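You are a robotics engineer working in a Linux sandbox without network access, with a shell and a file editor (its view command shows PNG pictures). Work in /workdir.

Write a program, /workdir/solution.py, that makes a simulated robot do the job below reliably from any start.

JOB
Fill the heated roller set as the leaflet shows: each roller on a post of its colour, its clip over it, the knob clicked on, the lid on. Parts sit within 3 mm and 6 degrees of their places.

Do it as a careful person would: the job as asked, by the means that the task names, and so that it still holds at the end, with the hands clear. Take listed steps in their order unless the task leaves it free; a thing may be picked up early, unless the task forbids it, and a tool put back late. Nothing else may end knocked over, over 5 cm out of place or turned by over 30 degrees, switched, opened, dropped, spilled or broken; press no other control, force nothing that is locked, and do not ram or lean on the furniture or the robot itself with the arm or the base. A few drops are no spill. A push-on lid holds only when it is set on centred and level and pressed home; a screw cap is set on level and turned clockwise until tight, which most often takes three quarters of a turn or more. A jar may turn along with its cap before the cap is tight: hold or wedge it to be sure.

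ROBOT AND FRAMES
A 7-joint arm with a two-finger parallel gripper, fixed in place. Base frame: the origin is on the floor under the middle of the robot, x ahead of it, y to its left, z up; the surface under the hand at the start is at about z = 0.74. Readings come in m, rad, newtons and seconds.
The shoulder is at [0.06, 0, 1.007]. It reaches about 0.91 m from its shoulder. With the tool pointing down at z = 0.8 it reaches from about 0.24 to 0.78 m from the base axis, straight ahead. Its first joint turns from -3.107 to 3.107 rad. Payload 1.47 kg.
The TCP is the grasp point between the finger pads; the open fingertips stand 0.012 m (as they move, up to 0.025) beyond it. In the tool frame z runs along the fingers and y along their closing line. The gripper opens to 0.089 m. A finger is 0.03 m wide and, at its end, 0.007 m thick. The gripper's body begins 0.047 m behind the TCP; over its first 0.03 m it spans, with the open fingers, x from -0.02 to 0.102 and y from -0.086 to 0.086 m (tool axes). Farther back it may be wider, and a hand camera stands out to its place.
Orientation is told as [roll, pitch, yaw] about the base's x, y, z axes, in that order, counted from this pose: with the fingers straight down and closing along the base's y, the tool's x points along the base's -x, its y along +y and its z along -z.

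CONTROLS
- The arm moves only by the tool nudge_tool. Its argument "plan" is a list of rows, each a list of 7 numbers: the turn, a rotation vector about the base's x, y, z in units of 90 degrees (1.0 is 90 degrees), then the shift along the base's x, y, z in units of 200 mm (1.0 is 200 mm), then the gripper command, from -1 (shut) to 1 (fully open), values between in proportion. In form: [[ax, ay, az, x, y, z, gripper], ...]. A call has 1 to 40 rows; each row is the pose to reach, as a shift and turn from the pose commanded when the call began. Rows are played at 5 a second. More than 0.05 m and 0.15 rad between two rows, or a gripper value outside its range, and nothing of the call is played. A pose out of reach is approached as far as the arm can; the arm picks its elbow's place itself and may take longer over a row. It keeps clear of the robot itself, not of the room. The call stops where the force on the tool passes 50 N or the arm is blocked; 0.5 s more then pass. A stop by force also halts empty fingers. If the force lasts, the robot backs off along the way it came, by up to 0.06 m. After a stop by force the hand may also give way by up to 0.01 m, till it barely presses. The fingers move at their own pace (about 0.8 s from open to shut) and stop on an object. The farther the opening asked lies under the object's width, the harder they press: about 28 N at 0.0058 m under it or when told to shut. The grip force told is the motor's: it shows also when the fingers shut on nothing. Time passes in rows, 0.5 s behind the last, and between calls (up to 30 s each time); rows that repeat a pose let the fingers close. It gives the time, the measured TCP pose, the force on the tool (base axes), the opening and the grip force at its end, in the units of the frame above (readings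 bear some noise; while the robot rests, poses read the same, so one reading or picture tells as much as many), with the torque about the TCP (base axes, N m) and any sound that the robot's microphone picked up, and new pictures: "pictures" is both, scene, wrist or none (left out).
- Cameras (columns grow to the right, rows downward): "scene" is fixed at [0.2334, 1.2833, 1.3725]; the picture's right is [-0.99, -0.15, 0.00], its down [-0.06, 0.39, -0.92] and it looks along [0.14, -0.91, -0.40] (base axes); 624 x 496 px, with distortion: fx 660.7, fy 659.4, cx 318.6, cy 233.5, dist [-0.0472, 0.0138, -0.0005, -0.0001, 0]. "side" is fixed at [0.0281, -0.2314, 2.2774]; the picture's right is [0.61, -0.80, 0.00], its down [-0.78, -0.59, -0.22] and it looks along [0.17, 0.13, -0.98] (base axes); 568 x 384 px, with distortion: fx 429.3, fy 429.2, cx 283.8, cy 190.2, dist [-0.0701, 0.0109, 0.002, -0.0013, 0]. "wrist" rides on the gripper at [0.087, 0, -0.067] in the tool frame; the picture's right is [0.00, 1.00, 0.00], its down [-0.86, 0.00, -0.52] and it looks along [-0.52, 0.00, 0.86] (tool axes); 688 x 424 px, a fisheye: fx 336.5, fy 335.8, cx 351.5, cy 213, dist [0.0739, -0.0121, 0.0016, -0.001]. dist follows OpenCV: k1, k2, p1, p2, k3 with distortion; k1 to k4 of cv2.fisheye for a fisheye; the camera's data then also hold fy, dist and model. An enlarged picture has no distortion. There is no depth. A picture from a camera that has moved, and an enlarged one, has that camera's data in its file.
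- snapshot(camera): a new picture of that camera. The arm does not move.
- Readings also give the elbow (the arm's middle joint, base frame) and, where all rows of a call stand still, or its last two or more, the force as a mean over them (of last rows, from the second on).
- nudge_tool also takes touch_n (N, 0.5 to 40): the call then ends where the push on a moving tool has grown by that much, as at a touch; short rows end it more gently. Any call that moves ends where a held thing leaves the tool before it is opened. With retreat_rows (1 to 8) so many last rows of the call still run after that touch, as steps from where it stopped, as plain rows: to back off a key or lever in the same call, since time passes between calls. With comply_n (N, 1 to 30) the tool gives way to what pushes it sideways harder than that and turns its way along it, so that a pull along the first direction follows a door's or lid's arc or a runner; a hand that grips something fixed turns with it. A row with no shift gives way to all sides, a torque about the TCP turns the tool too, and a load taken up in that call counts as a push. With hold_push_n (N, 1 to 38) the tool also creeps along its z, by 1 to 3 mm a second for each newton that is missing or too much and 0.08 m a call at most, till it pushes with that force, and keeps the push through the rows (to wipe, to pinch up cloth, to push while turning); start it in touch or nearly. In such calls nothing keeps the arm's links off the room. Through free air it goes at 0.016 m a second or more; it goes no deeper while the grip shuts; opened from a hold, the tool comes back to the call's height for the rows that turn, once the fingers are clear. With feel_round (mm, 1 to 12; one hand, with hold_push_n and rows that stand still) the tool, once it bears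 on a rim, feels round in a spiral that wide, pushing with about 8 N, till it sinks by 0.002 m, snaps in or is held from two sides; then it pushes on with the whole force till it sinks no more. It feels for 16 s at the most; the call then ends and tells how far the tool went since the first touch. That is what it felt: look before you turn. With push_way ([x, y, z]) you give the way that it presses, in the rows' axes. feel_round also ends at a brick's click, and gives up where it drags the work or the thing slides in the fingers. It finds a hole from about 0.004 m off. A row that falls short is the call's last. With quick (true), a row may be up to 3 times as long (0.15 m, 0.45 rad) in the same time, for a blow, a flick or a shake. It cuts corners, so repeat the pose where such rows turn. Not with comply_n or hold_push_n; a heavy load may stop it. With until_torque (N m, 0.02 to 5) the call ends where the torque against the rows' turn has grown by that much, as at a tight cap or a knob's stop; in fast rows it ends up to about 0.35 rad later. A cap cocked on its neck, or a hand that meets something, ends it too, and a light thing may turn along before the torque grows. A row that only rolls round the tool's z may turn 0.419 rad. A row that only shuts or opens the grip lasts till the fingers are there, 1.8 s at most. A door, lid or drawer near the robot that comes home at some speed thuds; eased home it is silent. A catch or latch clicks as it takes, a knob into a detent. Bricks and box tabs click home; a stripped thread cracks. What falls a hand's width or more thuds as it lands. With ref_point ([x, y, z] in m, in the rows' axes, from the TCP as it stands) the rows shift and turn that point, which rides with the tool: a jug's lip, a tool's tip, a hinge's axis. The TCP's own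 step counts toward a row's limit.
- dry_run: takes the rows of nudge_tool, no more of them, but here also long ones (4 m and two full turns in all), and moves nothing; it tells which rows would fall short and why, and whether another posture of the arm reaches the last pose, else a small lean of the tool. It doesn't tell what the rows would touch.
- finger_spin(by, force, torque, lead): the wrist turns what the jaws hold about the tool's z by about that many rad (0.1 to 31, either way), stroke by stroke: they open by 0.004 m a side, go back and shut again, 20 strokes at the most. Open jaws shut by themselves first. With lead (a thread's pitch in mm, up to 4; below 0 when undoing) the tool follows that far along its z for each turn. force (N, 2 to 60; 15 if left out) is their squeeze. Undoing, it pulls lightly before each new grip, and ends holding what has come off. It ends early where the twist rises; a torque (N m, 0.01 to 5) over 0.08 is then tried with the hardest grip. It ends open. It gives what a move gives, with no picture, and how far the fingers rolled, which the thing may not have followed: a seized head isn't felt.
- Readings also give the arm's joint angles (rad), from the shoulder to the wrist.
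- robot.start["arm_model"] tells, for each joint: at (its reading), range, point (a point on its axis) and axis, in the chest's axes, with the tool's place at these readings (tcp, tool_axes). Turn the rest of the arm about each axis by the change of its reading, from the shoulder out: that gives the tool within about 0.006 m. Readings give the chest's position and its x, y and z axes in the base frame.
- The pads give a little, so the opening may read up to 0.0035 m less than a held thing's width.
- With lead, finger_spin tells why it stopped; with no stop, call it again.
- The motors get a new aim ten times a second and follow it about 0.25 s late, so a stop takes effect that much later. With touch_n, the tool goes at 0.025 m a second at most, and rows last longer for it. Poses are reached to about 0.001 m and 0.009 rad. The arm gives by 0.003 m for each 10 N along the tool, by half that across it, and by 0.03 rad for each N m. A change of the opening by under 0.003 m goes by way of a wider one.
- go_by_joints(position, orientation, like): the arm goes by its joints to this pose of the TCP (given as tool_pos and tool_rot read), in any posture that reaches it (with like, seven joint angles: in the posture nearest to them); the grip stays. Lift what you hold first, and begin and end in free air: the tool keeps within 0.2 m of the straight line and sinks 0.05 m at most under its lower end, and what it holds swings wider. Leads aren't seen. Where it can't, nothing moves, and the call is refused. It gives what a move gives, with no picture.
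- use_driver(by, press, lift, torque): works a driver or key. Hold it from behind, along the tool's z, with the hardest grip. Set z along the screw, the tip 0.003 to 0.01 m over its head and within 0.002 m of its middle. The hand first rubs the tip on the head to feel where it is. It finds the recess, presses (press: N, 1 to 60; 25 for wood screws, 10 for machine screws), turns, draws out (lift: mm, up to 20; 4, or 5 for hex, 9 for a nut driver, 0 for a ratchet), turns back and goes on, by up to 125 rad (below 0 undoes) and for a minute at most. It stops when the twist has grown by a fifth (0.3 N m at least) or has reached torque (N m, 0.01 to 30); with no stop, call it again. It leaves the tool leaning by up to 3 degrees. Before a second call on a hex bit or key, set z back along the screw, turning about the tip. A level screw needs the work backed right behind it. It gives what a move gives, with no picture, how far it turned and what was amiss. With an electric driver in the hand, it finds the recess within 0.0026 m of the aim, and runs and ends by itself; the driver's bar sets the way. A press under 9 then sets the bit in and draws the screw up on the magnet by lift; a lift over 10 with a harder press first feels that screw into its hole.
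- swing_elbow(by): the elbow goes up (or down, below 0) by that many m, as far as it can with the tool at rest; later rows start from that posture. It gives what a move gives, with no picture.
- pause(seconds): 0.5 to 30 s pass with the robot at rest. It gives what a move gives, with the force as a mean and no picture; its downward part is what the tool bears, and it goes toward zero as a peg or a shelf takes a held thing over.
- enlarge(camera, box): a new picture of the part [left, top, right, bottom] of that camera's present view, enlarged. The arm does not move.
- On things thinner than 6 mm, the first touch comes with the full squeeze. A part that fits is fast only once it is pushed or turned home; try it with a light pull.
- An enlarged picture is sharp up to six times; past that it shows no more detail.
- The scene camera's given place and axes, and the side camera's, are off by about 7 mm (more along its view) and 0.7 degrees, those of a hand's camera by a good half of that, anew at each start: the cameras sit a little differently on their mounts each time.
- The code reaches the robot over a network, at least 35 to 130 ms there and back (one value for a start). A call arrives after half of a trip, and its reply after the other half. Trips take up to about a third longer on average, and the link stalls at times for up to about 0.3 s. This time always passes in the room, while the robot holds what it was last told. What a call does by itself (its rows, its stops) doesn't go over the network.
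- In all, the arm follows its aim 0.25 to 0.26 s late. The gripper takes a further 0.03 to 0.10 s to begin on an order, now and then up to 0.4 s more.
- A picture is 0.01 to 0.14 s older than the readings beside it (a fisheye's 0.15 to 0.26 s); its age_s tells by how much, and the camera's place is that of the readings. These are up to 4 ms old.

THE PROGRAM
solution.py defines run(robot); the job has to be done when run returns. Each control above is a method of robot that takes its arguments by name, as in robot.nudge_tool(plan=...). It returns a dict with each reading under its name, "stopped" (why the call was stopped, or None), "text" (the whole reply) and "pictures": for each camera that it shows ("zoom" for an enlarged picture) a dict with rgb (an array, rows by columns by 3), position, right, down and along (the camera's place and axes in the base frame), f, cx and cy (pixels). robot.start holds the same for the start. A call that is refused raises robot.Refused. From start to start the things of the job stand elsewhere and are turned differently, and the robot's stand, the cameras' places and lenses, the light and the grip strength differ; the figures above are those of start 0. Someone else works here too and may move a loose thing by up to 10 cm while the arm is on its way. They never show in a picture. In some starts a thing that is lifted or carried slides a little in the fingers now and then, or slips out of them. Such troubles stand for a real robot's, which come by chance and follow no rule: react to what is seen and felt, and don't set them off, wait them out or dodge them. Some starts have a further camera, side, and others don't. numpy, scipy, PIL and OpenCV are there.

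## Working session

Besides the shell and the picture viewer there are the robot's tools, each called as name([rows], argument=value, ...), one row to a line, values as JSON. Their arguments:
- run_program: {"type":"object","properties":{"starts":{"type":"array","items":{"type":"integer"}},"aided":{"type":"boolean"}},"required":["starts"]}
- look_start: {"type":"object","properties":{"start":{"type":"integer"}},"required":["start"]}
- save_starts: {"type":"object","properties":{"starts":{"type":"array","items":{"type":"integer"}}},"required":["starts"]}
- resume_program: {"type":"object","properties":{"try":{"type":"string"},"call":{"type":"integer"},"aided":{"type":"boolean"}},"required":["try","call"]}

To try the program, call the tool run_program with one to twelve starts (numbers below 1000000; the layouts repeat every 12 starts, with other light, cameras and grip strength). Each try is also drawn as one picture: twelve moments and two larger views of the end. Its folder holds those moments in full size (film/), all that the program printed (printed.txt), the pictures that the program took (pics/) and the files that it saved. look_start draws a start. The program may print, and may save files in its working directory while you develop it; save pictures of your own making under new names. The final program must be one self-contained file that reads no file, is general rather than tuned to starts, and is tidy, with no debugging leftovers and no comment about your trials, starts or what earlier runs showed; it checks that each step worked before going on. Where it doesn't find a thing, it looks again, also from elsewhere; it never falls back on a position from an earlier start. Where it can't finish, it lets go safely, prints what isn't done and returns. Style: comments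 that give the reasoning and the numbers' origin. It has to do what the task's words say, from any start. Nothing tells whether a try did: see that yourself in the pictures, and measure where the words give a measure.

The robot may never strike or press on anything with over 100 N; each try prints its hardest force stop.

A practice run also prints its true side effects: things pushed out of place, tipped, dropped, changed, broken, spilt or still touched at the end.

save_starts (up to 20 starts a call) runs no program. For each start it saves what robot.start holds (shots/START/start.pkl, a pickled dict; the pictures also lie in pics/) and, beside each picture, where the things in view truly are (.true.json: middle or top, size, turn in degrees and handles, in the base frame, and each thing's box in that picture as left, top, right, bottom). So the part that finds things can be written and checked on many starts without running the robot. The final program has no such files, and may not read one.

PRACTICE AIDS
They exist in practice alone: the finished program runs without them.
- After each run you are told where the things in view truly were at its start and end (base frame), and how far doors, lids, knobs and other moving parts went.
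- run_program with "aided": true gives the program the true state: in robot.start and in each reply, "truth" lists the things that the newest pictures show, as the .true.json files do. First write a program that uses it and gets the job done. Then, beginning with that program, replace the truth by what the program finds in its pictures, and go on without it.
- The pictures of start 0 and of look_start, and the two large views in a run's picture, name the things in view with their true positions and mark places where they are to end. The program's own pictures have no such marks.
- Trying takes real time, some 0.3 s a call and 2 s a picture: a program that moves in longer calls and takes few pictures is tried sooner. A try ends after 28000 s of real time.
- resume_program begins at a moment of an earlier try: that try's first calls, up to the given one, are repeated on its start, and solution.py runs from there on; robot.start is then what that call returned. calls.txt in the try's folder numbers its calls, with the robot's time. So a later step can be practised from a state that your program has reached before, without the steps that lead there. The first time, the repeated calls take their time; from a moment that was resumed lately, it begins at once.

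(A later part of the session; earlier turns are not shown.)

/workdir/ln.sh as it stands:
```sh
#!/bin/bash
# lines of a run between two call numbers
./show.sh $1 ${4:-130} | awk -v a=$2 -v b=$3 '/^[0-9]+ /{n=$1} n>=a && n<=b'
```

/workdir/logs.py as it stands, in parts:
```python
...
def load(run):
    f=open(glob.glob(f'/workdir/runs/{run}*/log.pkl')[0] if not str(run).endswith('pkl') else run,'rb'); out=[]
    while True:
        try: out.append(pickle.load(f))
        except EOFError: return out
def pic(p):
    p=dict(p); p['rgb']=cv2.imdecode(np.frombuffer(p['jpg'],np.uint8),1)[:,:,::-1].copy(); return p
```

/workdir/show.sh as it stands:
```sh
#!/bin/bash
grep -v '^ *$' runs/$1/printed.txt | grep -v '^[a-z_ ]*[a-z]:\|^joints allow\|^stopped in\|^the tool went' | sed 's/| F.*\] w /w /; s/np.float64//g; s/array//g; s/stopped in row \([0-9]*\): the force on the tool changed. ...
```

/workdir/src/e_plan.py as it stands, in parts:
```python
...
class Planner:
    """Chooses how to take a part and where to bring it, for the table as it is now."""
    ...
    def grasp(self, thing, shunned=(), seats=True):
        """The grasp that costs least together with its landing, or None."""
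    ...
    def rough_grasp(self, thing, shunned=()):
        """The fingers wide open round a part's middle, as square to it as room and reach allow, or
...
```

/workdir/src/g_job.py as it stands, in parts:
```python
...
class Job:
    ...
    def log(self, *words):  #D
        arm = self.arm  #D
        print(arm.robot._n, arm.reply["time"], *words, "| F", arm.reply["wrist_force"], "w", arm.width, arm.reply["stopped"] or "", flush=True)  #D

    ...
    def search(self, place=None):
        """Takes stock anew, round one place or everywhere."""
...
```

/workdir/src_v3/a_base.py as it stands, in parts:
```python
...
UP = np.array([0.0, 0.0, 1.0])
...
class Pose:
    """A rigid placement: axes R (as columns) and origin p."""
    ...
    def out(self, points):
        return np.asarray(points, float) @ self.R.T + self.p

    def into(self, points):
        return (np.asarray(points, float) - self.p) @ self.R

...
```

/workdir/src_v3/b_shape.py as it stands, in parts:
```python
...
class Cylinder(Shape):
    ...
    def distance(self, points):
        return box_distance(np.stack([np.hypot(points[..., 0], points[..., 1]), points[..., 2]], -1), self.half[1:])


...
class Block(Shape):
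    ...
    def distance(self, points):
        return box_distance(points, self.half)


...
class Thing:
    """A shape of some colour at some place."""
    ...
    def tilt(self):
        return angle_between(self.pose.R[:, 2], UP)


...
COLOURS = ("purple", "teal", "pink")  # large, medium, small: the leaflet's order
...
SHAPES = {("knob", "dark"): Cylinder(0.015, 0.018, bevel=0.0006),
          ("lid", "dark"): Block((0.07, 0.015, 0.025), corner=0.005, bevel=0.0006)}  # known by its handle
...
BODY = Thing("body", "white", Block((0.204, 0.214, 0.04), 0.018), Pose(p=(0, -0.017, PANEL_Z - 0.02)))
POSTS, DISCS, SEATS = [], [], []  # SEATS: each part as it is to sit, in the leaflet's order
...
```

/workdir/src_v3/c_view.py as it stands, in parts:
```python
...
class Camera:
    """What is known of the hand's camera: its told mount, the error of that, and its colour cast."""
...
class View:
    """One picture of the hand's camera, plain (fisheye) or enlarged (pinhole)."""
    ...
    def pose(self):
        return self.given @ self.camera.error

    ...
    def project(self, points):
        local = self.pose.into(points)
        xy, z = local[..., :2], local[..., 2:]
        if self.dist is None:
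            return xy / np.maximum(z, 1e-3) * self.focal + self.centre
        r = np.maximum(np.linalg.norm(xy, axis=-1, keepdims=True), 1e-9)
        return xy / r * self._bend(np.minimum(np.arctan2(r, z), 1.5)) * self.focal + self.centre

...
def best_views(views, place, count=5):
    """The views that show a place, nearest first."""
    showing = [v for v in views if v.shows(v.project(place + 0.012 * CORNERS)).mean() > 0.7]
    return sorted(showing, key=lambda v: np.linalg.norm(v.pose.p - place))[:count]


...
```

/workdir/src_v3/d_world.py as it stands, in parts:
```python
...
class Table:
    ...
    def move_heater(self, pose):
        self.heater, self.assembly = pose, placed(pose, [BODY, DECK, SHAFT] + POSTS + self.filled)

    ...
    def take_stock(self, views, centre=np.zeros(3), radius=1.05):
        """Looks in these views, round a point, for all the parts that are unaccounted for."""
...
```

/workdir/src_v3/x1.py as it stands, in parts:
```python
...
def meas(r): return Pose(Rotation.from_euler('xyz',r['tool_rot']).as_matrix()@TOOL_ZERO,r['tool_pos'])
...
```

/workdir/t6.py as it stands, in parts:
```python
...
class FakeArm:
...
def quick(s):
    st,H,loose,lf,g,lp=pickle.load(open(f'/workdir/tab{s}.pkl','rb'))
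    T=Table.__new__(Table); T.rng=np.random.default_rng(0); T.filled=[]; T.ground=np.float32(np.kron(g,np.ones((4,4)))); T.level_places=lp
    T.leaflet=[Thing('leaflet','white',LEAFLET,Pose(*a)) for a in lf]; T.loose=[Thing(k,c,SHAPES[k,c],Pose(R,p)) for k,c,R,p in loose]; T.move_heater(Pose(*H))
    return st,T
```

run_program(starts=[0,1,2,3,4,5], aided=true)

```text
start 0: the program ran to its end; ended at 2256 s after 1537 calls; force stops 0; side effects: hr medium1 on the floor; picture: runs/039_start0/film.png
truly, at the start (base frame, m): roller heater middle [0.393, -0.057, 0.79], turned 65.0 degrees; small heated roller middle [0.314, 0.38, 0.779], turned -59.0 degrees; small roller clip middle [0.251, -0.304, 0.768], turned 120.0 degrees; small heated roller middle [0.413, 0.221, 0.779], turned -169.0 degrees; small roller clip middle [0.368, -0.4, 0.776], turned -19.0 degrees; small heated roller middle [0.306, 0.184, 0.779], turned 97.0 degrees; small roller clip middle [0.647, -0.186, 0.752], turned -30.0 degrees; medium heated roller middle [0.71, 0.309, 0.771], turned -179.0 degrees; medium roller clip middle [0.447, -0.399, 0.776], turned -48.0 degrees; medium heated roller middle [0.274, 0.079, 0.754], turned -35.0 degrees; medium roller clip middle [0.458, -0.594, 0.768], turned -84.0 degrees; medium heated roller middle [0.482, 0.237, 0.779], turned 17.0 degrees; medium roller clip middle [0.347, -0.53, 0.768], turned -176.0 degrees; large heated roller middle [0.613, 0.28, 0.779], turned 70.0 degrees; large roller clip middle [0.458, 0.475, 0.768], turned -28.0 degrees; large heated roller middle [0.541, 0.451, 0.757], turned 179.0 degrees
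truly, at the end (base frame, m): roller heater middle [0.393, -0.057, 0.79], turned 65.0 degrees; small heated roller middle [0.393, -0.123, 0.819], turned 176.0 degrees; small roller clip middle [0.389, -0.122, 0.816], turned 67.0 degrees; small heated roller middle [0.414, -0.028, 0.819], turned 166.0 degrees; small roller clip middle [0.415, -0.067, 0.816], turned 66.0 degrees; small heated roller middle [0.418, -0.069, 0.819], turned -68.0 degrees; small roller clip middle [0.647, -0.186, 0.752], turned -30.0 degrees; medium heated roller middle [0.402, 0.005, 0.819], turned 110.0 degrees; medium roller clip middle [0.351, -0.074, 0.802], turned 69.0 degrees; medium heated roller middle [0.208, 0.095, 0.038], turned -129.0 degrees; medium roller clip middle [0.537, 0.152, 0.776], turned 0.0 degrees; medium heated roller middle [0.378, -0.049, 0.819], turned 16.0 degrees; medium roller clip middle [0.399, 0.006, 0.816], turned 64.0 degrees; large heated roller middle [0.331, -0.028, 0.819], turned -14.0 degrees; large roller clip middle [0.458, 0.475, 0.768], turned -28.0 degrees; large heated roller middle [0.355, 0.026, 0.819], turned -84.0 degrees

start 1: the program ran to its end; ended at 3225 s after 2025 calls; force stops 0; side effects: none; picture: runs/039_start1/film.png
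truly, at the start (base frame, m): roller heater middle [0.432, 0.305, 0.79], turned -38.0 degrees; small heated roller middle [0.106, 0.636, 0.771], turned 128.0 degrees; small roller clip middle [0.615, 0.002, 0.776], turned 124.0 degrees; small heated roller middle [0.11, 0.454, 0.779], turned 24.0 degrees; small roller clip middle [0.549, 0.218, 0.752], turned 49.0 degrees; small heated roller middle [0.075, 0.39, 0.771], turned -108.0 degrees; small roller clip middle [0.457, -0.01, 0.768], turned 142.0 degrees; medium heated roller middle [0.229, 0.494, 0.779], turned 129.0 degrees; medium roller clip middle [0.808, -0.029, 0.755], turned -153.0 degrees; medium heated roller middle [-0.022, 0.559, 0.771], turned 84.0 degrees; medium roller clip middle [0.396, 0.078, 0.768], turned 142.0 degrees; medium heated roller middle [0.096, 0.694, 0.771], turned -66.0 degrees; medium roller clip middle [0.686, -0.139, 0.755], turned -83.0 degrees; large heated roller middle [0.345, 0.553, 0.779], turned 42.0 degrees; large roller clip middle [0.227, 0.26, 0.757], turned -132.0 degrees; large heated roller middle [0.244, 0.648, 0.779], turned 174.0 degrees
truly, at the end (base frame, m): roller heater middle [0.432, 0.305, 0.79], turned -38.0 degrees; small heated roller middle [0.409, 0.308, 0.819], turned 7.0 degrees; small roller clip middle [0.147, 0.446, 0.76], turned -178.0 degrees; small heated roller middle [0.146, 0.159, 0.058], turned 85.0 degrees; small roller clip middle [0.551, 0.219, 0.752], turned 50.0 degrees; small heated roller middle [0.415, 0.282, 0.819], turned -122.0 degrees; small roller clip middle [0.025, 0.562, 0.768], turned -91.0 degrees; medium heated roller middle [0.395, 0.356, 0.819], turned -150.0 degrees; medium roller clip middle [0.492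, 0.284, 0.816], turned -38.0 degrees; medium heated roller middle [0.442, 0.319, 0.819], turned -18.0 degrees; medium roller clip middle [0.444, 0.322, 0.816], turned -38.0 degrees; medium heated roller middle [0.49, 0.281, 0.819], turned -128.0 degrees; medium roller clip middle [0.398, 0.359, 0.816], turned -38.0 degrees; large heated roller middle [0.427, 0.396, 0.819], turned -54.0 degrees; large roller clip middle [0.476, 0.362, 0.816], turned -38.0 degrees; large heated roller middle [0.521, 0.322, 0.819], turned 171.0 degrees

start 2: the program ran to its end; ended at 3754 s after 2242 calls; force stops 0; side effects: hr medium clip1 on the floor; picture: runs/039_start2/film.png
truly, at the start (base frame, m): roller heater middle [0.493, -0.049, 0.79], turned -91.0 degrees; small heated roller middle [0.282, 0.228, 0.771], turned -74.0 degrees; small roller clip middle [0.268, -0.335, 0.768], turned -25.0 degrees; small heated roller middle [0.265, 0.016, 0.771], turned 20.0 degrees; small roller clip middle [0.33, -0.444, 0.776], turned -152.0 degrees; small heated roller middle [0.488, 0.445, 0.771], turned -153.0 degrees; small roller clip middle [0.485, -0.56, 0.752], turned 173.0 degrees; medium heated roller middle [0.665, 0.303, 0.754], turned -86.0 degrees; medium roller clip middle [0.303, -0.095, 0.768], turned 56.0 degrees; medium heated roller middle [0.668, 0.235, 0.771], turned -40.0 degrees; medium roller clip middle [0.273, -0.428, 0.768], turned 89.0 degrees; medium heated roller middle [0.587, 0.08, 0.772], turned 141.0 degrees; medium roller clip middle [0.572, -0.233, 0.776], turned -113.0 degrees; large heated roller middle [0.721, 0.309, 0.771], turned 12.0 degrees; large roller clip middle [0.422, 0.084, 0.772], turned 154.0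 degrees; large heated roller middle [0.305, 0.445, 0.771], turned -93.0 degrees
truly, at the end (base frame, m): roller heater middle [0.493, -0.049, 0.79], turned -91.0 degrees; small heated roller middle [0.465, -0.048, 0.819], turned -167.0 degrees; small roller clip middle [0.536, 0.162, 0.776], turned -1.0 degrees; small heated roller middle [0.466, 0.012, 0.819], turned -91.0 degrees; small roller clip middle [0.33, -0.444, 0.776], turned -152.0 degrees; small heated roller middle [0.476, -0.02, 0.819], turned -47.0 degrees; small roller clip middle [0.485, -0.56, 0.752], turned 173.0 degrees; medium heated roller middle [0.511, 0.011, 0.819], turned 1.0 degrees; medium roller clip middle [0.513, -0.11, 0.816], turned -90.0 degrees; medium heated roller middle [0.509, -0.11, 0.819], turned -128.0 degrees; medium roller clip middle [-0.006, -0.265, 0.015], turned 117.0 degrees; medium heated roller middle [0.343, 0.357, 0.779], turned 82.0 degrees; medium roller clip middle [0.571, -0.234, 0.776], turned -111.0 degrees; large heated roller middle [0.559, -0.11, 0.819], turned 120.0 degrees; large roller clip middle [0.461, 0.259, 0.776], turned -149.0 degrees; large heated roller middle [0.561, -0.051, 0.819], turned -144.0 degrees

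start 3: the program ran to its end; ended at 2036 s after 1377 calls; force stops 0; side effects: none; picture: runs/039_start3/film.png
truly, at the start (base frame, m): roller heater middle [0.523, 0.347, 0.79], turned 36.0 degrees; small heated roller middle [0.285, 0.644, 0.779], turned -136.0 degrees; small roller clip middle [0.368, 0.215, 0.768], turned -64.0 degrees; small heated roller middle [0.284, 0.259, 0.771], turned -40.0 degrees; small roller clip middle [0.729, -0.075, 0.776], turned -163.0 degrees; small heated roller middle [0.179, 0.757, 0.771], turned 121.0 degrees; small roller clip middle [0.787, -0.085, 0.752], turned -144.0 degrees; medium heated roller middle [0.187, 0.424, 0.779], turned 41.0 degrees; medium roller clip middle [0.622, 0.026, 0.776], turned 149.0 degrees; medium heated roller middle [0.369, 0.706, 0.754], turned -46.0 degrees; medium roller clip middle [0.309, 0.307, 0.768], turned 88.0 degrees; medium heated roller middle [0.033, 0.619, 0.771], turned 175.0 degrees; medium roller clip middle [0.492, 0.158, 0.768], turned 162.0 degrees; large heated roller middle [0.307, 0.414, 0.779], turned 47.0 degrees; large roller clip middle [0.414, 0.629, 0.768], turned -163.0 degrees; large heated roller middle [0.132, 0.532, 0.779], turned 175.0 degrees
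truly, at the end (base frame, m): roller heater middle [0.519, 0.346, 0.79], turned 37.0 degrees; small heated roller middle [0.536, 0.323, 0.819], turned 164.0 degrees; small roller clip middle [0.535, 0.325, 0.816], turned 37.0 degrees; small heated roller middle [0.487, 0.288, 0.819], turned -58.0 degrees; small roller clip middle [0.583, 0.36, 0.816], turned 36.0 degrees; small heated roller middle [0.584, 0.359, 0.819], turned -4.0 degrees; small roller clip middle [0.486, 0.29, 0.816], turned 36.0 degrees; medium heated roller middle [0.557, 0.396, 0.819], turned -11.0 degrees; medium roller clip middle [0.508, 0.361, 0.816], turned -143.0 degrees; medium heated roller middle [0.46, 0.324, 0.819], turned -156.0 degrees; medium roller clip middle [0.464, 0.345, 0.816], turned -9.0 degrees; medium heated roller middle [0.509, 0.359, 0.819], turned 148.0 degrees; medium roller clip middle [0.555, 0.397, 0.816], turned 36.0 degrees; large heated roller middle [0.527, 0.436, 0.819], turned -20.0 degrees; large roller clip middle [0.476, 0.403, 0.816], turned 38.0 degrees; large heated roller middle [0.479, 0.401, 0.819], turned 158.0 degrees

start 4: the program ran to its end; ended at 1792 s after 1242 calls; force stops 0; side effects: hr small0 on the floor; hr small clip1 on the floor; picture: runs/039_start4/film.png
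truly, at the start (base frame, m): roller heater middle [0.521, 0.313, 0.79], turned 42.0 degrees; small heated roller middle [0.389, 0.216, 0.771], turned 132.0 degrees; small roller clip middle [0.91, -0.062, 0.768], turned -117.0 degrees; small heated roller middle [0.211, 0.659, 0.771], turned -110.0 degrees; small roller clip middle [0.827, -0.148, 0.768], turned -63.0 degrees; small heated roller middle [0.267, 0.37, 0.779], turned 164.0 degrees; small roller clip middle [0.619, 0.152, 0.776], turned 150.0 degrees; medium heated roller middle [0.107, 0.583, 0.771], turned 72.0 degrees; medium roller clip middle [0.717, 0.175, 0.776], turned -103.0 degrees; medium heated roller middle [0.548, 0.508, 0.771], turned -145.0 degrees; medium roller clip middle [0.477, 0.143, 0.768], turned 62.0 degrees; medium heated roller middle [0.196, 0.598, 0.779], turned -146.0 degrees; medium roller clip middle [0.67, 0.108, 0.776], turned -164.0 degrees; large heated roller middle [0.276, 0.523, 0.779], turned -72.0 degrees; large roller clip middle [0.476, 0.675, 0.768], turned -106.0 degrees; large heated roller middle [0.368, 0.643, 0.779], turned -78.0 degrees
truly, at the end (base frame, m): roller heater middle [0.521, 0.313, 0.79], turned 42.0 degrees; small heated roller middle [0.313, -0.13, 0.012], turned 34.0 degrees; small roller clip middle [0.583, 0.335, 0.816], turned -138.0 degrees; small heated roller middle [0.585, 0.333, 0.819], turned 165.0 degrees; small roller clip middle [0.575, -0.614, 0.012], turned -85.0 degrees; small heated roller middle [0.54, 0.292, 0.819], turned 147.0 degrees; small roller clip middle [0.538, 0.294, 0.816], turned -140.0 degrees; medium heated roller middle [0.51, 0.326, 0.819], turned 40.0 degrees; medium roller clip middle [0.508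, 0.329, 0.816], turned 42.0 degrees; medium heated roller middle [0.554, 0.366, 0.819], turned -57.0 degrees; medium roller clip middle [0.464, 0.287, 0.816], turned 41.0 degrees; medium heated roller middle [0.465, 0.285, 0.819], turned -78.0 degrees; medium roller clip middle [0.551, 0.367, 0.816], turned 48.0 degrees; large heated roller middle [0.476, 0.364, 0.819], turned -107.0 degrees; large roller clip middle [0.429, 0.326, 0.816], turned 42.0 degrees; large heated roller middle [0.52, 0.404, 0.819], turned -105.0 degrees

start 5: the program ran to its end; ended at 3717 s after 2428 calls; force stops 0; side effects: hr small1 on the floor; picture: runs/039_start5/film.png
truly, at the start (base frame, m): roller heater middle [0.411, 0.283, 0.79], turned -131.0 degrees; small heated roller middle [0.16, 0.517, 0.779], turned 35.0 degrees; small roller clip middle [0.663, -0.105, 0.776], turned 15.0 degrees; small heated roller middle [0.003, 0.465, 0.771], turned -130.0 degrees; small roller clip middle [0.535, 0.214, 0.752], turned 25.0 degrees; small heated roller middle [0.281, 0.622, 0.779], turned -169.0 degrees; small roller clip middle [0.577, 0.019, 0.776], turned 48.0 degrees; medium heated roller middle [0.078, 0.53, 0.779], turned -3.0 degrees; medium roller clip middle [0.699, -0.177, 0.768], turned -98.0 degrees; medium heated roller middle [0.242, 0.377, 0.779], turned -134.0 degrees; medium roller clip middle [0.661, 0.247, 0.776], turned 22.0 degrees; medium heated roller middle [0.159, 0.396, 0.779], turned -33.0 degrees; medium roller clip middle [0.611, 0.09, 0.776], turned 21.0 degrees; large heated roller middle [0.069, 0.388, 0.757], turned -39.0 degrees; large roller clip middle [0.207, 0.767, 0.768], turned 144.0 degrees; large heated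 roller middle [0.228, 0.496, 0.779], turned 179.0 degrees
truly, at the end (base frame, m): roller heater middle [0.394, 0.268, 0.79], turned -132.0 degrees; small heated roller middle [0.373, 0.286, 0.819], turned -132.0 degrees; small roller clip middle [0.374, 0.284, 0.816], turned -134.0 degrees; small heated roller middle [-0.457, 0.288, 0.012], turned 105.0 degrees; small roller clip middle [0.536, 0.213, 0.752], turned 26.0 degrees; small heated roller middle [0.414, 0.331, 0.819], turned 138.0 degrees; small roller clip middle [0.416, 0.329, 0.816], turned -132.0 degrees; medium heated roller middle [0.262, 0.482, 0.779], turned 62.0 degrees; medium roller clip middle [0.449, 0.299, 0.816], turned -131.0 degrees; medium heated roller middle [0.407, 0.257, 0.819], turned -132.0 degrees; medium roller clip middle [0.53, 0.104, 0.776], turned -30.0 degrees; medium heated roller middle [0.446, 0.301, 0.819], turned -42.0 degrees; medium roller clip middle [0.388, 0.226, 0.843], turned 68.0 degrees; large heated roller middle [0.484, 0.268, 0.819], turned 159.0 degrees; large roller clip middle [0.487, 0.267, 0.816], turned -127.0 degrees; large heated roller middle [0.444, 0.223, 0.819], turned 120.0 degrees
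```

```bash
cd /workdir && cat > st.py <<'E'
import sys,re,glob,numpy as np
# one line per fall of a stress run
for d in sorted(glob.glob(f'runs/{sys.argv[1]}_*')):
    L=open(d+'/printed.txt').read().splitlines(); print('==',d); out=None; H=None
    def vec(l): return np.array(re.search(r'\[([^\]]*)\]',l).group(1).split(),float)
    ev=[]
    for l in L:
        if 'calibrated' in l: H=vec(l)
        if 'LETTING FALL' in l: ev.append([l.split()[0]+' '+l.split('FALL ')[1].split(' |')[0],''])
        if not ev: continue
        e=ev[-1]
        if 'DROPPED' in l: e[1]+=' d%.2f '%np.linalg.norm((vec(l)-H)[:2])
        elif 'SEARCH None' in l: e[1]+='S'
        elif 'SEARCH' in l: e[1]+='s'
        elif 'NO GRASP' in l: e[1]+='N'
        elif 'PICK' in l: e[1]+='p'
        elif 'ANYHOW' in l: e[1]+='a'
        elif ' felt' in l: e[1]+='f'
        elif 'inspected' in l and 'True' in l: e[1]+='+'
        elif 'GIVEN UP' in l: e[1]+=' [%s %s] '%(l.split()[0],l.split('UP a ')[1].split(' |')[0])
        elif 'Error' in l: e[1]+=' ERROR '
    easy=[e for e in ev if len(e[1])<17]
    print(len(ev),'falls; easy:',' '.join(e[1].split()[0][1:] for e in easy))
    for e in ev:
        if e not in easy: print(e[0],re.sub(r'(.{1,6}?)\1{3,}',lambda m:'(%s)x%d'%(m.group(1),len(m.group(0))//len(m.group(1))),e[1]))
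E
python st.py 039
```

```text
== runs/039_start0
6 falls; easy: 0.04 0.40
67 purple roller  d0.06 sp+p+SSS [279 purple roller wasn't found] S(p+)x4SSS [533 teal roller wasn't found] Sp
583 teal clip  d0.01 spf+(p)x18 d0.26 spp [933 teal clip couldn't be put on] Sp
1050 pink roller  d0.43 sp+(Ns)x18 [1320 pink roller couldn't be put on] Sp
1370 pink clip  d0.35 sp+p+pspfp
== runs/039_start1
12 falls; easy: 0.11 0.06 0.13 0.10 0.11 0.06 0.17 0.05 0.14 0.13
293 purple clip  d0.12 spp d0.10 sppsp+ppp+p
907 pink roller  d0.04 (sN)x19s [1183 pink roller couldn't be put on] S(Ns)x22 [1512 pink roller couldn't be put on] S(p)x11 d0.34 s(p)x11 [1851 pink clip couldn't be put on] Sp
== runs/039_start2
8 falls; easy: 0.05 0.10 0.44 0.50 0.07
245 purple clip  d0.05 sp+(p)x19 [572 purple clip couldn't be put on] ppps(p)x19 [865 purple clip couldn't be put on] p+p
895 teal roller  d0.12 s(p)x20 [1201 teal roller couldn't be put on] pp+(p)x20 [1508 teal roller couldn't be put on] p
1666 pink roller  d0.05 (sN)x17s [1910 pink roller couldn't be put on] S(p)x22 [2241 pink clip couldn't be put on] 
== runs/039_start3
14 falls; easy: 0.10 0.52 0.43 0.18 0.12 0.01 0.08 0.31 0.08 0.20 0.28
196 purple roller  d0.09 sp d0.15 spp+p
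625 teal clip  d0.35 sp+(Ns)x18 [901 teal clip couldn't be put on] p
911 pink roller  d0.12 sp+p d0.52 sp d0.48 spp
== runs/039_start4
14 falls; easy: 0.30 0.06 0.12 0.08 0.04 0.09 0.25 0.08 0.10 0.27 0.00
528 teal roller  d0.05 +sp+p d0.27 sp
788 pink roller  d0.14 sSSS [930 pink roller wasn't found] Sp
979 pink clip  d0.20 sp d0.56 sp++pp
== runs/039_start5
12 falls; easy: 0.06 0.54 0.03 0.05
68 purple roller  d0.07 sp+p d0.41 s(p)x6sppsSppsppp
334 purple roller  d0.08 sp+ppp+psp
643 purple clip  d0.04 sp(Ns)x8p
830 purple clip  d0.02 sNsNsNs [910 purple clip couldn't be put on] S(Ns)x8pp+pf
1206 teal roller  d0.27 sppffpppff(p)x5 d0.27 sppffpppffpff [1572 teal roller couldn't be put on] pff+p
1627 teal clip  d0.02 s(p)x12 d0.19 s(p)x8 [1933 teal clip couldn't be put on] Sp d0.37 sp
2076 pink roller  d0.09 sp+p d0.41 sp
2156 pink roller  d0.35 sSSS [2298 pink roller wasn't found] Sp+p+pfp
```

```bash
cd /workdir && f(){ ./ln.sh $1 $2 $3 105 | grep -v "heater\|ring\|via" | sed 's/ w 0.0/ w/'; echo; }; f 039_start0 583 690; f 039_start2 245 330; f 039_start5 1206 1275
```

```text
583 800.4 LETTING FALL teal clip w352 
584 801.9 DROPPED [ 0.378 -0.056  0.936] ud, thud w472 
601 825.9 inspected teal clip 0.0 False w886 
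614 841.9 inspected teal clip 0.06 False w886 
614 841.9 SEARCH [ 0.3777 -0.0555  0.936 ] w886 
   saw teal clip [ 0.3508 -0.0743  0.8075] 89 0.83 1
627 855.4 PICK teal clip [ 0.345 -0.526  0.771] tilt 0 hand 0 cost 1.28 0.052 w886 
632 865.6 look [ 1.  -1.8 -2. ] [-0.   0.  -0.5] 0.83 w515 
633 868.2 down [-2.5 -1.4 -1.2] w515 
634 869.4 shut [-2.1 -1.2 -1.1] 0.0356 w354 
635 870.9 landing ((1.12), (0.06), ([0.402, 0.005, 0.816])) w354 
640 878.2 in hand [ 1.3 -0.2  1.1] [-0.1 -3.5 -2.2] 0.96 w354 
640 878.2 landing ((1.0), (0.06), ([0.402, 0.005, 0.816])) w354 
644 880.7 in hand [ 0.1 -0.  -0. ] [-0.  -0.  -0.1] 0.96 w354 
645 883.7 lowered [ 2.1 -0.3 59.7] thud, thud w354 TOUCH
646 890.9 felt [-1.9  0.6  0.2] thud, thud w354 stopped in row 6: it sank and bears again, or is held
654 898.8 inspected teal clip 0.06 True w89 
654 898.8 PICK teal clip [ 0.453 -0.594  0.768] tilt 0 hand 15 cost 3.35 0.052 w89 
660 912.2 look [0.9 0.3 0.4] [-0.  -0.   0.7] 0.91 w518 
661 914.5 down [ 1.6  0.6 -0.5] w518 
662 915.7 shut [1.9 0.1 0. ] 0.0356 w354 
663 917.5 landing ((3.12), None, ([0.538, 0.153, 0.776])) w354 
667 923.4 in hand [ 1.8 -0.1  0.9] [ 0.  -0.  -0.3] 0.96 w354 
668 930.0 lowered [ 0.7 -0.6  0.2] thud, thud w354 TOUCH
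670 933.5 PICK teal clip [0.539 0.152 0.776] tilt 0 hand 0 cost 3.14 0.052 w509 
675 941.5 look [-0.3 -0.7  0.3] [ 0.1  0.1 -0.1] 0.92 w509 
676 944.0 down [ 1.  -0.6 -1.1] w509 
677 945.1 shut [ 0.7 -0.7 -1.5] 0.0356 w354 
678 946.7 landing ((3.0), None, ([0.538, 0.153, 0.776])) w354 
681 949.0 in hand [ 0.5 -0.   0.7] [-0.   0.1  0.2] 0.97 w354 
682 955.6 lowered [ 0.8  1.  -0.1] thud, thud w354 TOUCH
684 958.4 PICK teal clip [0.539 0.154 0.776] tilt 0 hand 0 cost 3.13 0.052 w511 
688 964.6 look [-0.7 -0.7  0.6] [-0.1 -0.  -0. ] 0.94 w511 
689 967.0 down [-0.5 -0.2 -0.1] w511 
690 968.2 shut [-0.6 -0.3 -0.2] 0.0356 w354 

245 393.6 LETTING FALL purple clip w413 
246 395.2 DROPPED [ 0.557 -0.036  0.933] thud w532 
262 415.1 inspected purple clip -0.06 False w887 
274 429.2 inspected purple clip 0.0 False w887 
286 441.7 inspected purple clip 0.06 False w887 
286 441.7 SEARCH [ 0.557  -0.0357  0.9333] w887 
   saw purple clip [ 0.5316 -0.0197  0.8387] 83 0.89 1
299 455.2 PICK purple clip [0.401 0.233 0.778] tilt 0 hand 0 cost 1.24 0.058 w887 
305 468.9   anew 0.4 0.39 [ 0.3 -0.7 -1.6] w575 
305 468.9 look [ 0.3 -0.7 -1.6] [-0.   0.  -1.2] 0.4 w575 
306 471.4 down [ 1.2  0.6 -0.6] w575 
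307 473.1 shut [ 1.1  0.5 -0.7] 0.0416 w409 
308 474.7 landing ((2.21), (0.06), ([ 0.559, -0.111,  0.816])) w409 
312 479.9 in hand [0.8 0.3 0.3] [0. 0. 0.] 0.97 w409 
313 485.2 lowered [0.5 0.  0.4] thud w409 TOUCH
321 493.5 inspected purple clip 0.06 True w889 
321 493.5 PICK purple clip [0.422 0.087 0.775] tilt 43 hand 4 cost 4.33 0.058 w889 
326 505.3   anew 0.52 0.42 [-0.  -1.1  0.5] w578 
326 505.3 look [-0.  -1.   0.5] [ 1.1 -0.2 -0.4] 0.52 w578 
327 507.5 down [-0.4 -1.  -1.1] w578 
328 509.2 shut [ 0.3 -0.7 -0.9] 0.0416 w411 
329 510.8 landing ((3.64), None, ([0.461, 0.266, 0.776])) w411 

1206 1746.9 landing ((2.12), (0.06), ([0.386, 0.225, 0.819])) w3 
1206 1746.9 LETTING FALL teal roller w3 
1207 1747.9 DROPPED [0.262 0.483 0.979] thudthud w42 
1208 1748.8 SEARCH [0.2625 0.4832 0.9792] w348 
   saw teal roller [0.2619 0.4831 0.7781] 0 0.94 1
   saw teal roller [0.4266 0.2709 0.8458] 7 0.92 0
1221 1762.9 PICK teal roller [0.262 0.483 0.778] tilt 0 hand 0 cost 3.13 0.046 w883 
1226 1772.1 look [0.3 0.1 0. ] [-0. -0.  0.] 0.93 w454 
1227 1774.3 down [-1.2  1.3 -1.5] w454 
1228 1775.4 shut [-1.5  1.5 -1.5] 0.03 w297 
1229 1777.7 landing ((3.01), None, ([0.261, 0.481, 0.779])) w297 
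1232 1780.1 in hand [ 0.3 -0.2  0. ] [-0.1 -0.  -0. ] 1.0 w297 
1233 1786.4 lowered [ 0.7 -0.2  0.4] thudthudthud w297 TOUCH
1235 1788.9 PICK teal roller [0.262 0.481 0.779] tilt 0 hand 0 cost 3.12 0.046 w457 
1239 1795.7 look [ 1.4  0.  -1.4] [0.1 0.2 0. ] 0.96 w457 
1240 1797.9 down [1.3 0.8 2.2] w457 
1241 1799.1 shut [1.2 0.8 2.2] 0.03 w296 
1242 1800.6 landing ((0.93), (0.06), ([0.386, 0.225, 0.819])) w296 
1246 1803.8 in hand [ 0.4 -0.1 -1.2] [ 0.  -0.2 -0. ] 0.99 w296 
1247 1808.5 lowered [-1.  -0.5  8.8] thudthudthud w296 TOUCH
1248 1825.5 felt [-3.9 -3.4  7.9] thudthudthud w291 
1249 1826.8 landing ((2.1), (0.06), ([0.386, 0.225, 0.819])) w291 
1255 1831.7 landing ((2.12), (0.06), ([0.379, 0.224, 0.819])) w291 
1259 1834.5 in hand [ 0.4 -0.  -0.6] [-0.1 -1.1 -0. ] 0.97 w291 
1260 1839.3 lowered [-1.  -0.6  8.7] thudthudthud w291 TOUCH
1261 1847.3 felt [-2.3 -2.1  8. ] thudthudthud w291 stopped in row 6: it sank and bears again, or is 
1262 1848.4 landing ((3.02), None, ([0.261, 0.481, 0.779])) w291 
1265 1852.0 in hand [-0.2  0.  -0. ] [ 0.  -0.5  0. ] 1.0 w291 
1266 1858.6 lowered [ 0.7 -1.7  0.5] thudthudthud w291 TOUCH
```

```bash
cd /workdir && export OMP_NUM_THREADS=1 OPENBLAS_NUM_THREADS=1 && cat logs.py | head -20; grep -n "note(" src/*.py | cut -c1-150; cat > u46.py <<'E'
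from t6 import *
import re,os
# collects the states in which a part lay on the heater
def collect(run):
    L=logs.load(f'runs/{run}/log.pkl'); st=L[0][3]; cam=Camera(st['pictures']['wrist'],meas(st)); s=int(run.split('start')[1])%12
    cal=[r for n,name,kw,r,dt in L if name=='note' and kw=='cal'][0]; cam.gain=cal[0]; cam.error=Pose(cal[1],cal[2])
    filled=set(); seen=[]; call=0; out=[]
    for l in open(f'runs/{run}/printed.txt'):
        w=l.split()
        if not w: continue
        if w[0].isdigit(): call=int(w[0]); last=l
        if 'inspected' in l:
            i=next(i for i,q in enumerate(SEATS) if (q.colour,q.kind)==(w[3],w[4]) and abs(q.pose.p[0]-float(w[5]))<1e-6)
            (filled.add if w[6]=='True' else filled.discard)(i)
        if w[0]=='saw' and 'SEARCH [' in last and w[1] in COLOURS:
            p=np.array(re.search(r'\[([^\]]*)\]',l).group(1).split(),float)
            Hs=[r[:2] for n,name,kw,r,dt in L if name=='note' and kw=='down' and n<=call]; H=Pose(*(Hs[-1] if Hs else cal[3:]))
            if BODY.distance(H.into(p)*[1,1,0]+BODY.pose.p*UP)<0.0 and not any(np.linalg.norm(p-q)<0.006 for q in seen):
                seen.append(p)
                V=[View(logs.pic(r['pictures']['wrist']),cam,0.089) for n,name,kw,r,dt in L if name=='snapshot' and call<n<call+22][:4]
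                _,T=quick(s); T.loose=[]; T.filled=[SEATS[i] for i in sorted(filled)]; T.move_heater(H)
                with contextlib.redirect_stdout(io.StringIO()): T.take_stock(V,p,0.06)
                c=[t for t in T.loose if np.linalg.norm(t.pose.p-p)<0.01]
                if c: t=c[0]; out.append((run,call,s,(H.R,H.p),sorted(filled),(t.kind,t.colour,t.pose.R,t.pose.p),t.match))
    return out
def state(c):
    run,call,s,H,filled,(k,col,R,p),m=c
    st,T=quick(s); T.filled=[SEATS[i] for i in filled]; T.move_heater(Pose(*H)); t=Thing(k,col,SHAPES[k,col],Pose(R,p))
    T.loose=[q for q in T.loose if q.colour=='dark']+[t]
    return st,T,t
if __name__=='__main__':
    old=pickle.load(open('deck.pkl','rb')) if os.path.exists('deck.pkl') else []
    for run in sys.argv[1:]: old+=collect(run.split('/')[-1])
    pickle.dump(old,open('deck.pkl','wb')); print(len(old))
E
cat > u47.py <<'E'
from u46 import *
for i,c in enumerate(pickle.load(open('deck.pkl','rb'))):
    if len(sys.argv)>1 and i not in eval(sys.argv[1]): continue
    st,T,t=state(c); t0=time.time(); P=Planner(FakeArm(st),T); g=P.grasp(t); r=None if g else Planner(FakeArm(st),T,t).rough_grasp(t)
    print(i,c[0][:3],c[0][9:],c[1],t,np.round(T.heater.into(t.pose.p)*1e3).astype(int),round(np.degrees(t.tilt())),round(c[-1],2),'n',len(c[4]),'|',g and (round(float(g.cost),1),round(g.width*1e3)),r and round(float(r.cost),1),round(time.time()-t0),flush=True)
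E
timeout 570 python u46.py runs/039_* && timeout 300 python u47.py
```

```text
import pickle,cv2,numpy as np,glob
def load(run):
    f=open(glob.glob(f'/workdir/runs/{run}*/log.pkl')[0] if not str(run).endswith('pkl') else run,'rb'); out=[]
    while True:
        try: out.append(pickle.load(f))
        except EOFError: return out
def pic(p):
    p=dict(p); p['rgb']=cv2.imdecode(np.frombuffer(p['jpg'],np.uint8),1)[:,:,::-1].copy(); return p
src/g_job.py:103:            arm.robot.note("cal", (arm.camera.gain, arm.camera.error.R, arm.camera.error.p, heater.R, heater.p))  #D
src/g_job.py:144:                self.arm.robot.note("down", (table.heater.R, table.heater.p, SEATS.index(seat), [SEATS.index(s) for s in table.filled
src/g_job.py:173:        self.arm.robot.note("knob", (seen.pose.R, seen.pose.p, knob.pose.R, knob.pose.p, len(views)))  #D
src/g_job.py:189:        self.arm.robot.note("look", (seen.kind, seen.colour, seen.pose.R, seen.pose.p, thing.pose.R, thing.pose.p))  #D
src/g_job.py:257:        arm.robot.note("held", (before.kind, before.colour, arm.held.pose.R, arm.held.pose.p, before.pose.R, before.pose.p, table.hea
src/rec.py:10:    def note(s,name,obj):
src/x2.py:7:    robot.note('phase','survey')
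src/x2.py:12:    robot.note('phase','cal')
src/x2.py:27:            robot.note('phase',t)
src/x3.py:10:    robot.note('phase','survey')
src/x3.py:15:    robot.note('phase','cal'); az0=k.bearing(H)
src/x3.py:21:            robot.note('phase',t)
src/x9.py:12:    arm.camera.gain=cal[0]; arm.camera.error=Pose(cal[1],cal[2]); arm.robot.note('cal',cal[:3]+tuple(H))
19
0 039 0 614 teal clip [-33  13  19] 89 0.85 n 6 | None None 2
1 039 0 1008 pink roller [ 36 -24  33] 0 0.97 n 7 | None None 2
2 039 1 182 purple roller [-32  22  18] 89 0.81 n 2 | None None 1
3 039 1 923 pink roller [-20 -29  31] 0 0.84 n 13 | None None 2
4 039 2 90 purple roller [-48  25  31] 0 0.91 n 0 | (0.2, 36) None 1
5 039 2 286 purple clip [-30  22  51] 83 0.87 n 3 | None None 1
6 039 2 1676 pink roller [-29 -34  31] 0 0.9 n 9 | (2.3, 24) None 1
7 039 3 579 teal clip [-46  14  31] 0 0.64 n 9 | None None 2
8 039 3 771 teal clip [-46  13  32] 0 0.65 n 11 | None None 2
9 039 3 1055 pink roller [ 23 -48  32] 0 0.95 n 12 | (1.1, 24) None 1
10 039 4 661 teal clip [ 34 -89  22] 0 0.61 n 11 | (1.1, 36) None 1
11 039 5 90 purple roller [-20 -97  23] 0 0.89 n 0 | (0.1, 36) None 1
12 039 5 351 purple roller [ 61 -47  30] 0 0.91 n 1 | (0.3, 36) None 2
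13 039 5 495 purple clip [30  1 21] 90 0.8 n 3 | None None 1
14 039 5 897 purple clip [32 -5 24] 82 0.45 n 4 | None None 1
15 039 5 979 purple clip [32 -6 31] 81 0.32 n 4 | None None 1
16 039 5 1208 teal roller [-1  1 58] 7 0.94 n 7 | (0.6, 30) None 1
17 039 5 1643 teal clip [35  6 61] 88 0.88 n 8 | (6.9, 36) None 1
18 039 5 2092 pink roller [  3 -95  24] 0 0.92 n 9 | (0.2, 24) None 1
```

```bash
cd /workdir && export OMP_NUM_THREADS=1 OPENBLAS_NUM_THREADS=1 && cat > u48.py <<'E'
from u46 import *
C=pickle.load(open('deck.pkl','rb')); ims=[]; cache={}
for i in eval(sys.argv[1]):
    run,call=C[i][:2]; st,T,t=state(C[i])
    if run not in cache: cache={run:logs.load(f'runs/{run}/log.pkl')}
    L=cache[run]; cam=Camera(L[0][3]['pictures']['wrist'],meas(L[0][3])); cal=[r for n,name,kw,r,dt in L if name=='note' and kw=='cal'][0]; cam.error=Pose(cal[1],cal[2])
    V=[View(logs.pic(r['pictures']['wrist']),cam,0.089) for n,name,kw,r,dt in L if name=='snapshot' and call<n<call+22][:4]
    v=best_views(V,t.pose.p)[0]; u=v.project(t.pose.p); im=np.clip(255*(v.rgb[:,:,::-1]/np.percentile(v.rgb,99.5))**0.7,0,255).astype(np.uint8)
    im=cv2.resize(cv2.getRectSubPix(im,(160,160),tuple(u)),(320,320),interpolation=cv2.INTER_CUBIC); cv2.putText(im,str(i),(5,25),0,0.8,(0,255,255),2); ims.append(im)
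while len(ims)%4: ims.append(ims[0]*0)
cv2.imwrite('v/a.png',np.vstack([np.hstack(ims[i:i+4]) for i in range(0,len(ims),4)]))
E
python u48.py 0,1,2,3,5,7,13,14; ./ln.sh 039_start1 180 215 110 | grep -v "heater\|ring"; ./ln.sh 039_start5 495 830 90 | grep "PICK\|NO GR\|saw\|FALL\|True" | cut -c1-80 | head -24
```

```text
182 308.7 inspected purple roller -0.06 False w 0.0889 
182 308.7 SEARCH [0.4315 0.3736 0.9379] w 0.0889 
   saw purple roller [0.4322 0.356  0.8057] 89 0.82 1
195 324.6 PICK purple roller [0.432 0.356 0.806] tilt 89 hand 1 cost 14.58 0.078 w 0.0889 
200 334.3 look [-1.3  1.1  1.9] [ 0.6 -0.3  0.2] 0.75 w 0.0778 
201 336.6 down [ 0.7  0.7 -0.7] w 0.0778 
202 338.4 shut [ 0.8  0.7 -0.2] 0.062 w 0.0625 
203 339.9 landing ((10.52), None, ([0.533, 0.067, 0.766])) w 0.0625 
206 342.8 in hand [-2.5 -0.   2.5] [ 0.  -0.  -0.5] 1.0 w 0.0625 
207 349.4 lowered [ 0.7 -0.1 -0. ] thud w 0.0625 TOUCH
209 352.6 PICK purple roller [0.534 0.067 0.766] tilt 90 hand 30 cost 2.68 0.052 w 0.0777 
214 363.3 look [ 0.6  0.5 -0.8] [-0.   0.2 -0.8] 0.93 w 0.0515 
215 366.1 down [0.7 0.  0.5] w 0.0515 
   saw purple clip [0.4061 0.248  0.8088] 90 0.83 1
   saw purple roller [0.4634 0.2389 0.8187] 0 0.32 0
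508 783.3 PICK purple clip [0.29  0.202 0.769] tilt 0 hand 0 cost 1.64 0.058 w 0
543 834.2 PICK purple clip [0.209 0.769 0.769] tilt 0 hand 30 cost 1.73 0.058 w 
552 852.3 LETTING FALL purple clip w 0.0413 
   saw purple clip [0.1924 0.7593 0.7602] 90 0.86 2
567 867.3 PICK purple clip [0.192 0.759 0.76 ] tilt 90 hand 60 cost 3.83 0.058 w
589 905.6 inspected purple clip -0.06 True w 0.0883 
589 905.6 NO GRASP purple clip w 0.0883 
   saw purple clip [0.406  0.2481 0.809 ] 90 0.9 2
602 922.4 NO GRASP purple clip w 0.0883 
   saw purple clip [0.4061 0.2482 0.809 ] 90 0.9 2
   saw purple clip [0.4622 0.2417 0.8188] 0 0.41 1
615 938.2 PICK purple clip [0.462 0.242 0.819] tilt 0 hand 0 cost 3.0 0.058 w 0.
633 969.4 PICK purple clip [0.232 0.515 0.776] tilt 0 hand 0 cost 1.07 0.058 w 0
643 986.9 LETTING FALL purple clip w 0.0412 
   saw purple clip [0.3024 0.1322 0.7608] 89 0.86 1
687 1038.5 PICK purple clip [0.302 0.132 0.761] tilt 89 hand 31 cost 4.94 0.058 
717 1087.0 NO GRASP purple clip w 0.0885 
   saw purple clip [0.4062 0.2481 0.8088] 90 0.91 2
730 1101.9 NO GRASP purple clip w 0.0885 
   saw purple clip [0.4063 0.2481 0.809 ] 90 0.91 2
   saw purple roller [0.4622 0.2355 0.8189] 0 0.31 0
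743 1116.4 NO GRASP purple clip w 0.0885 
```

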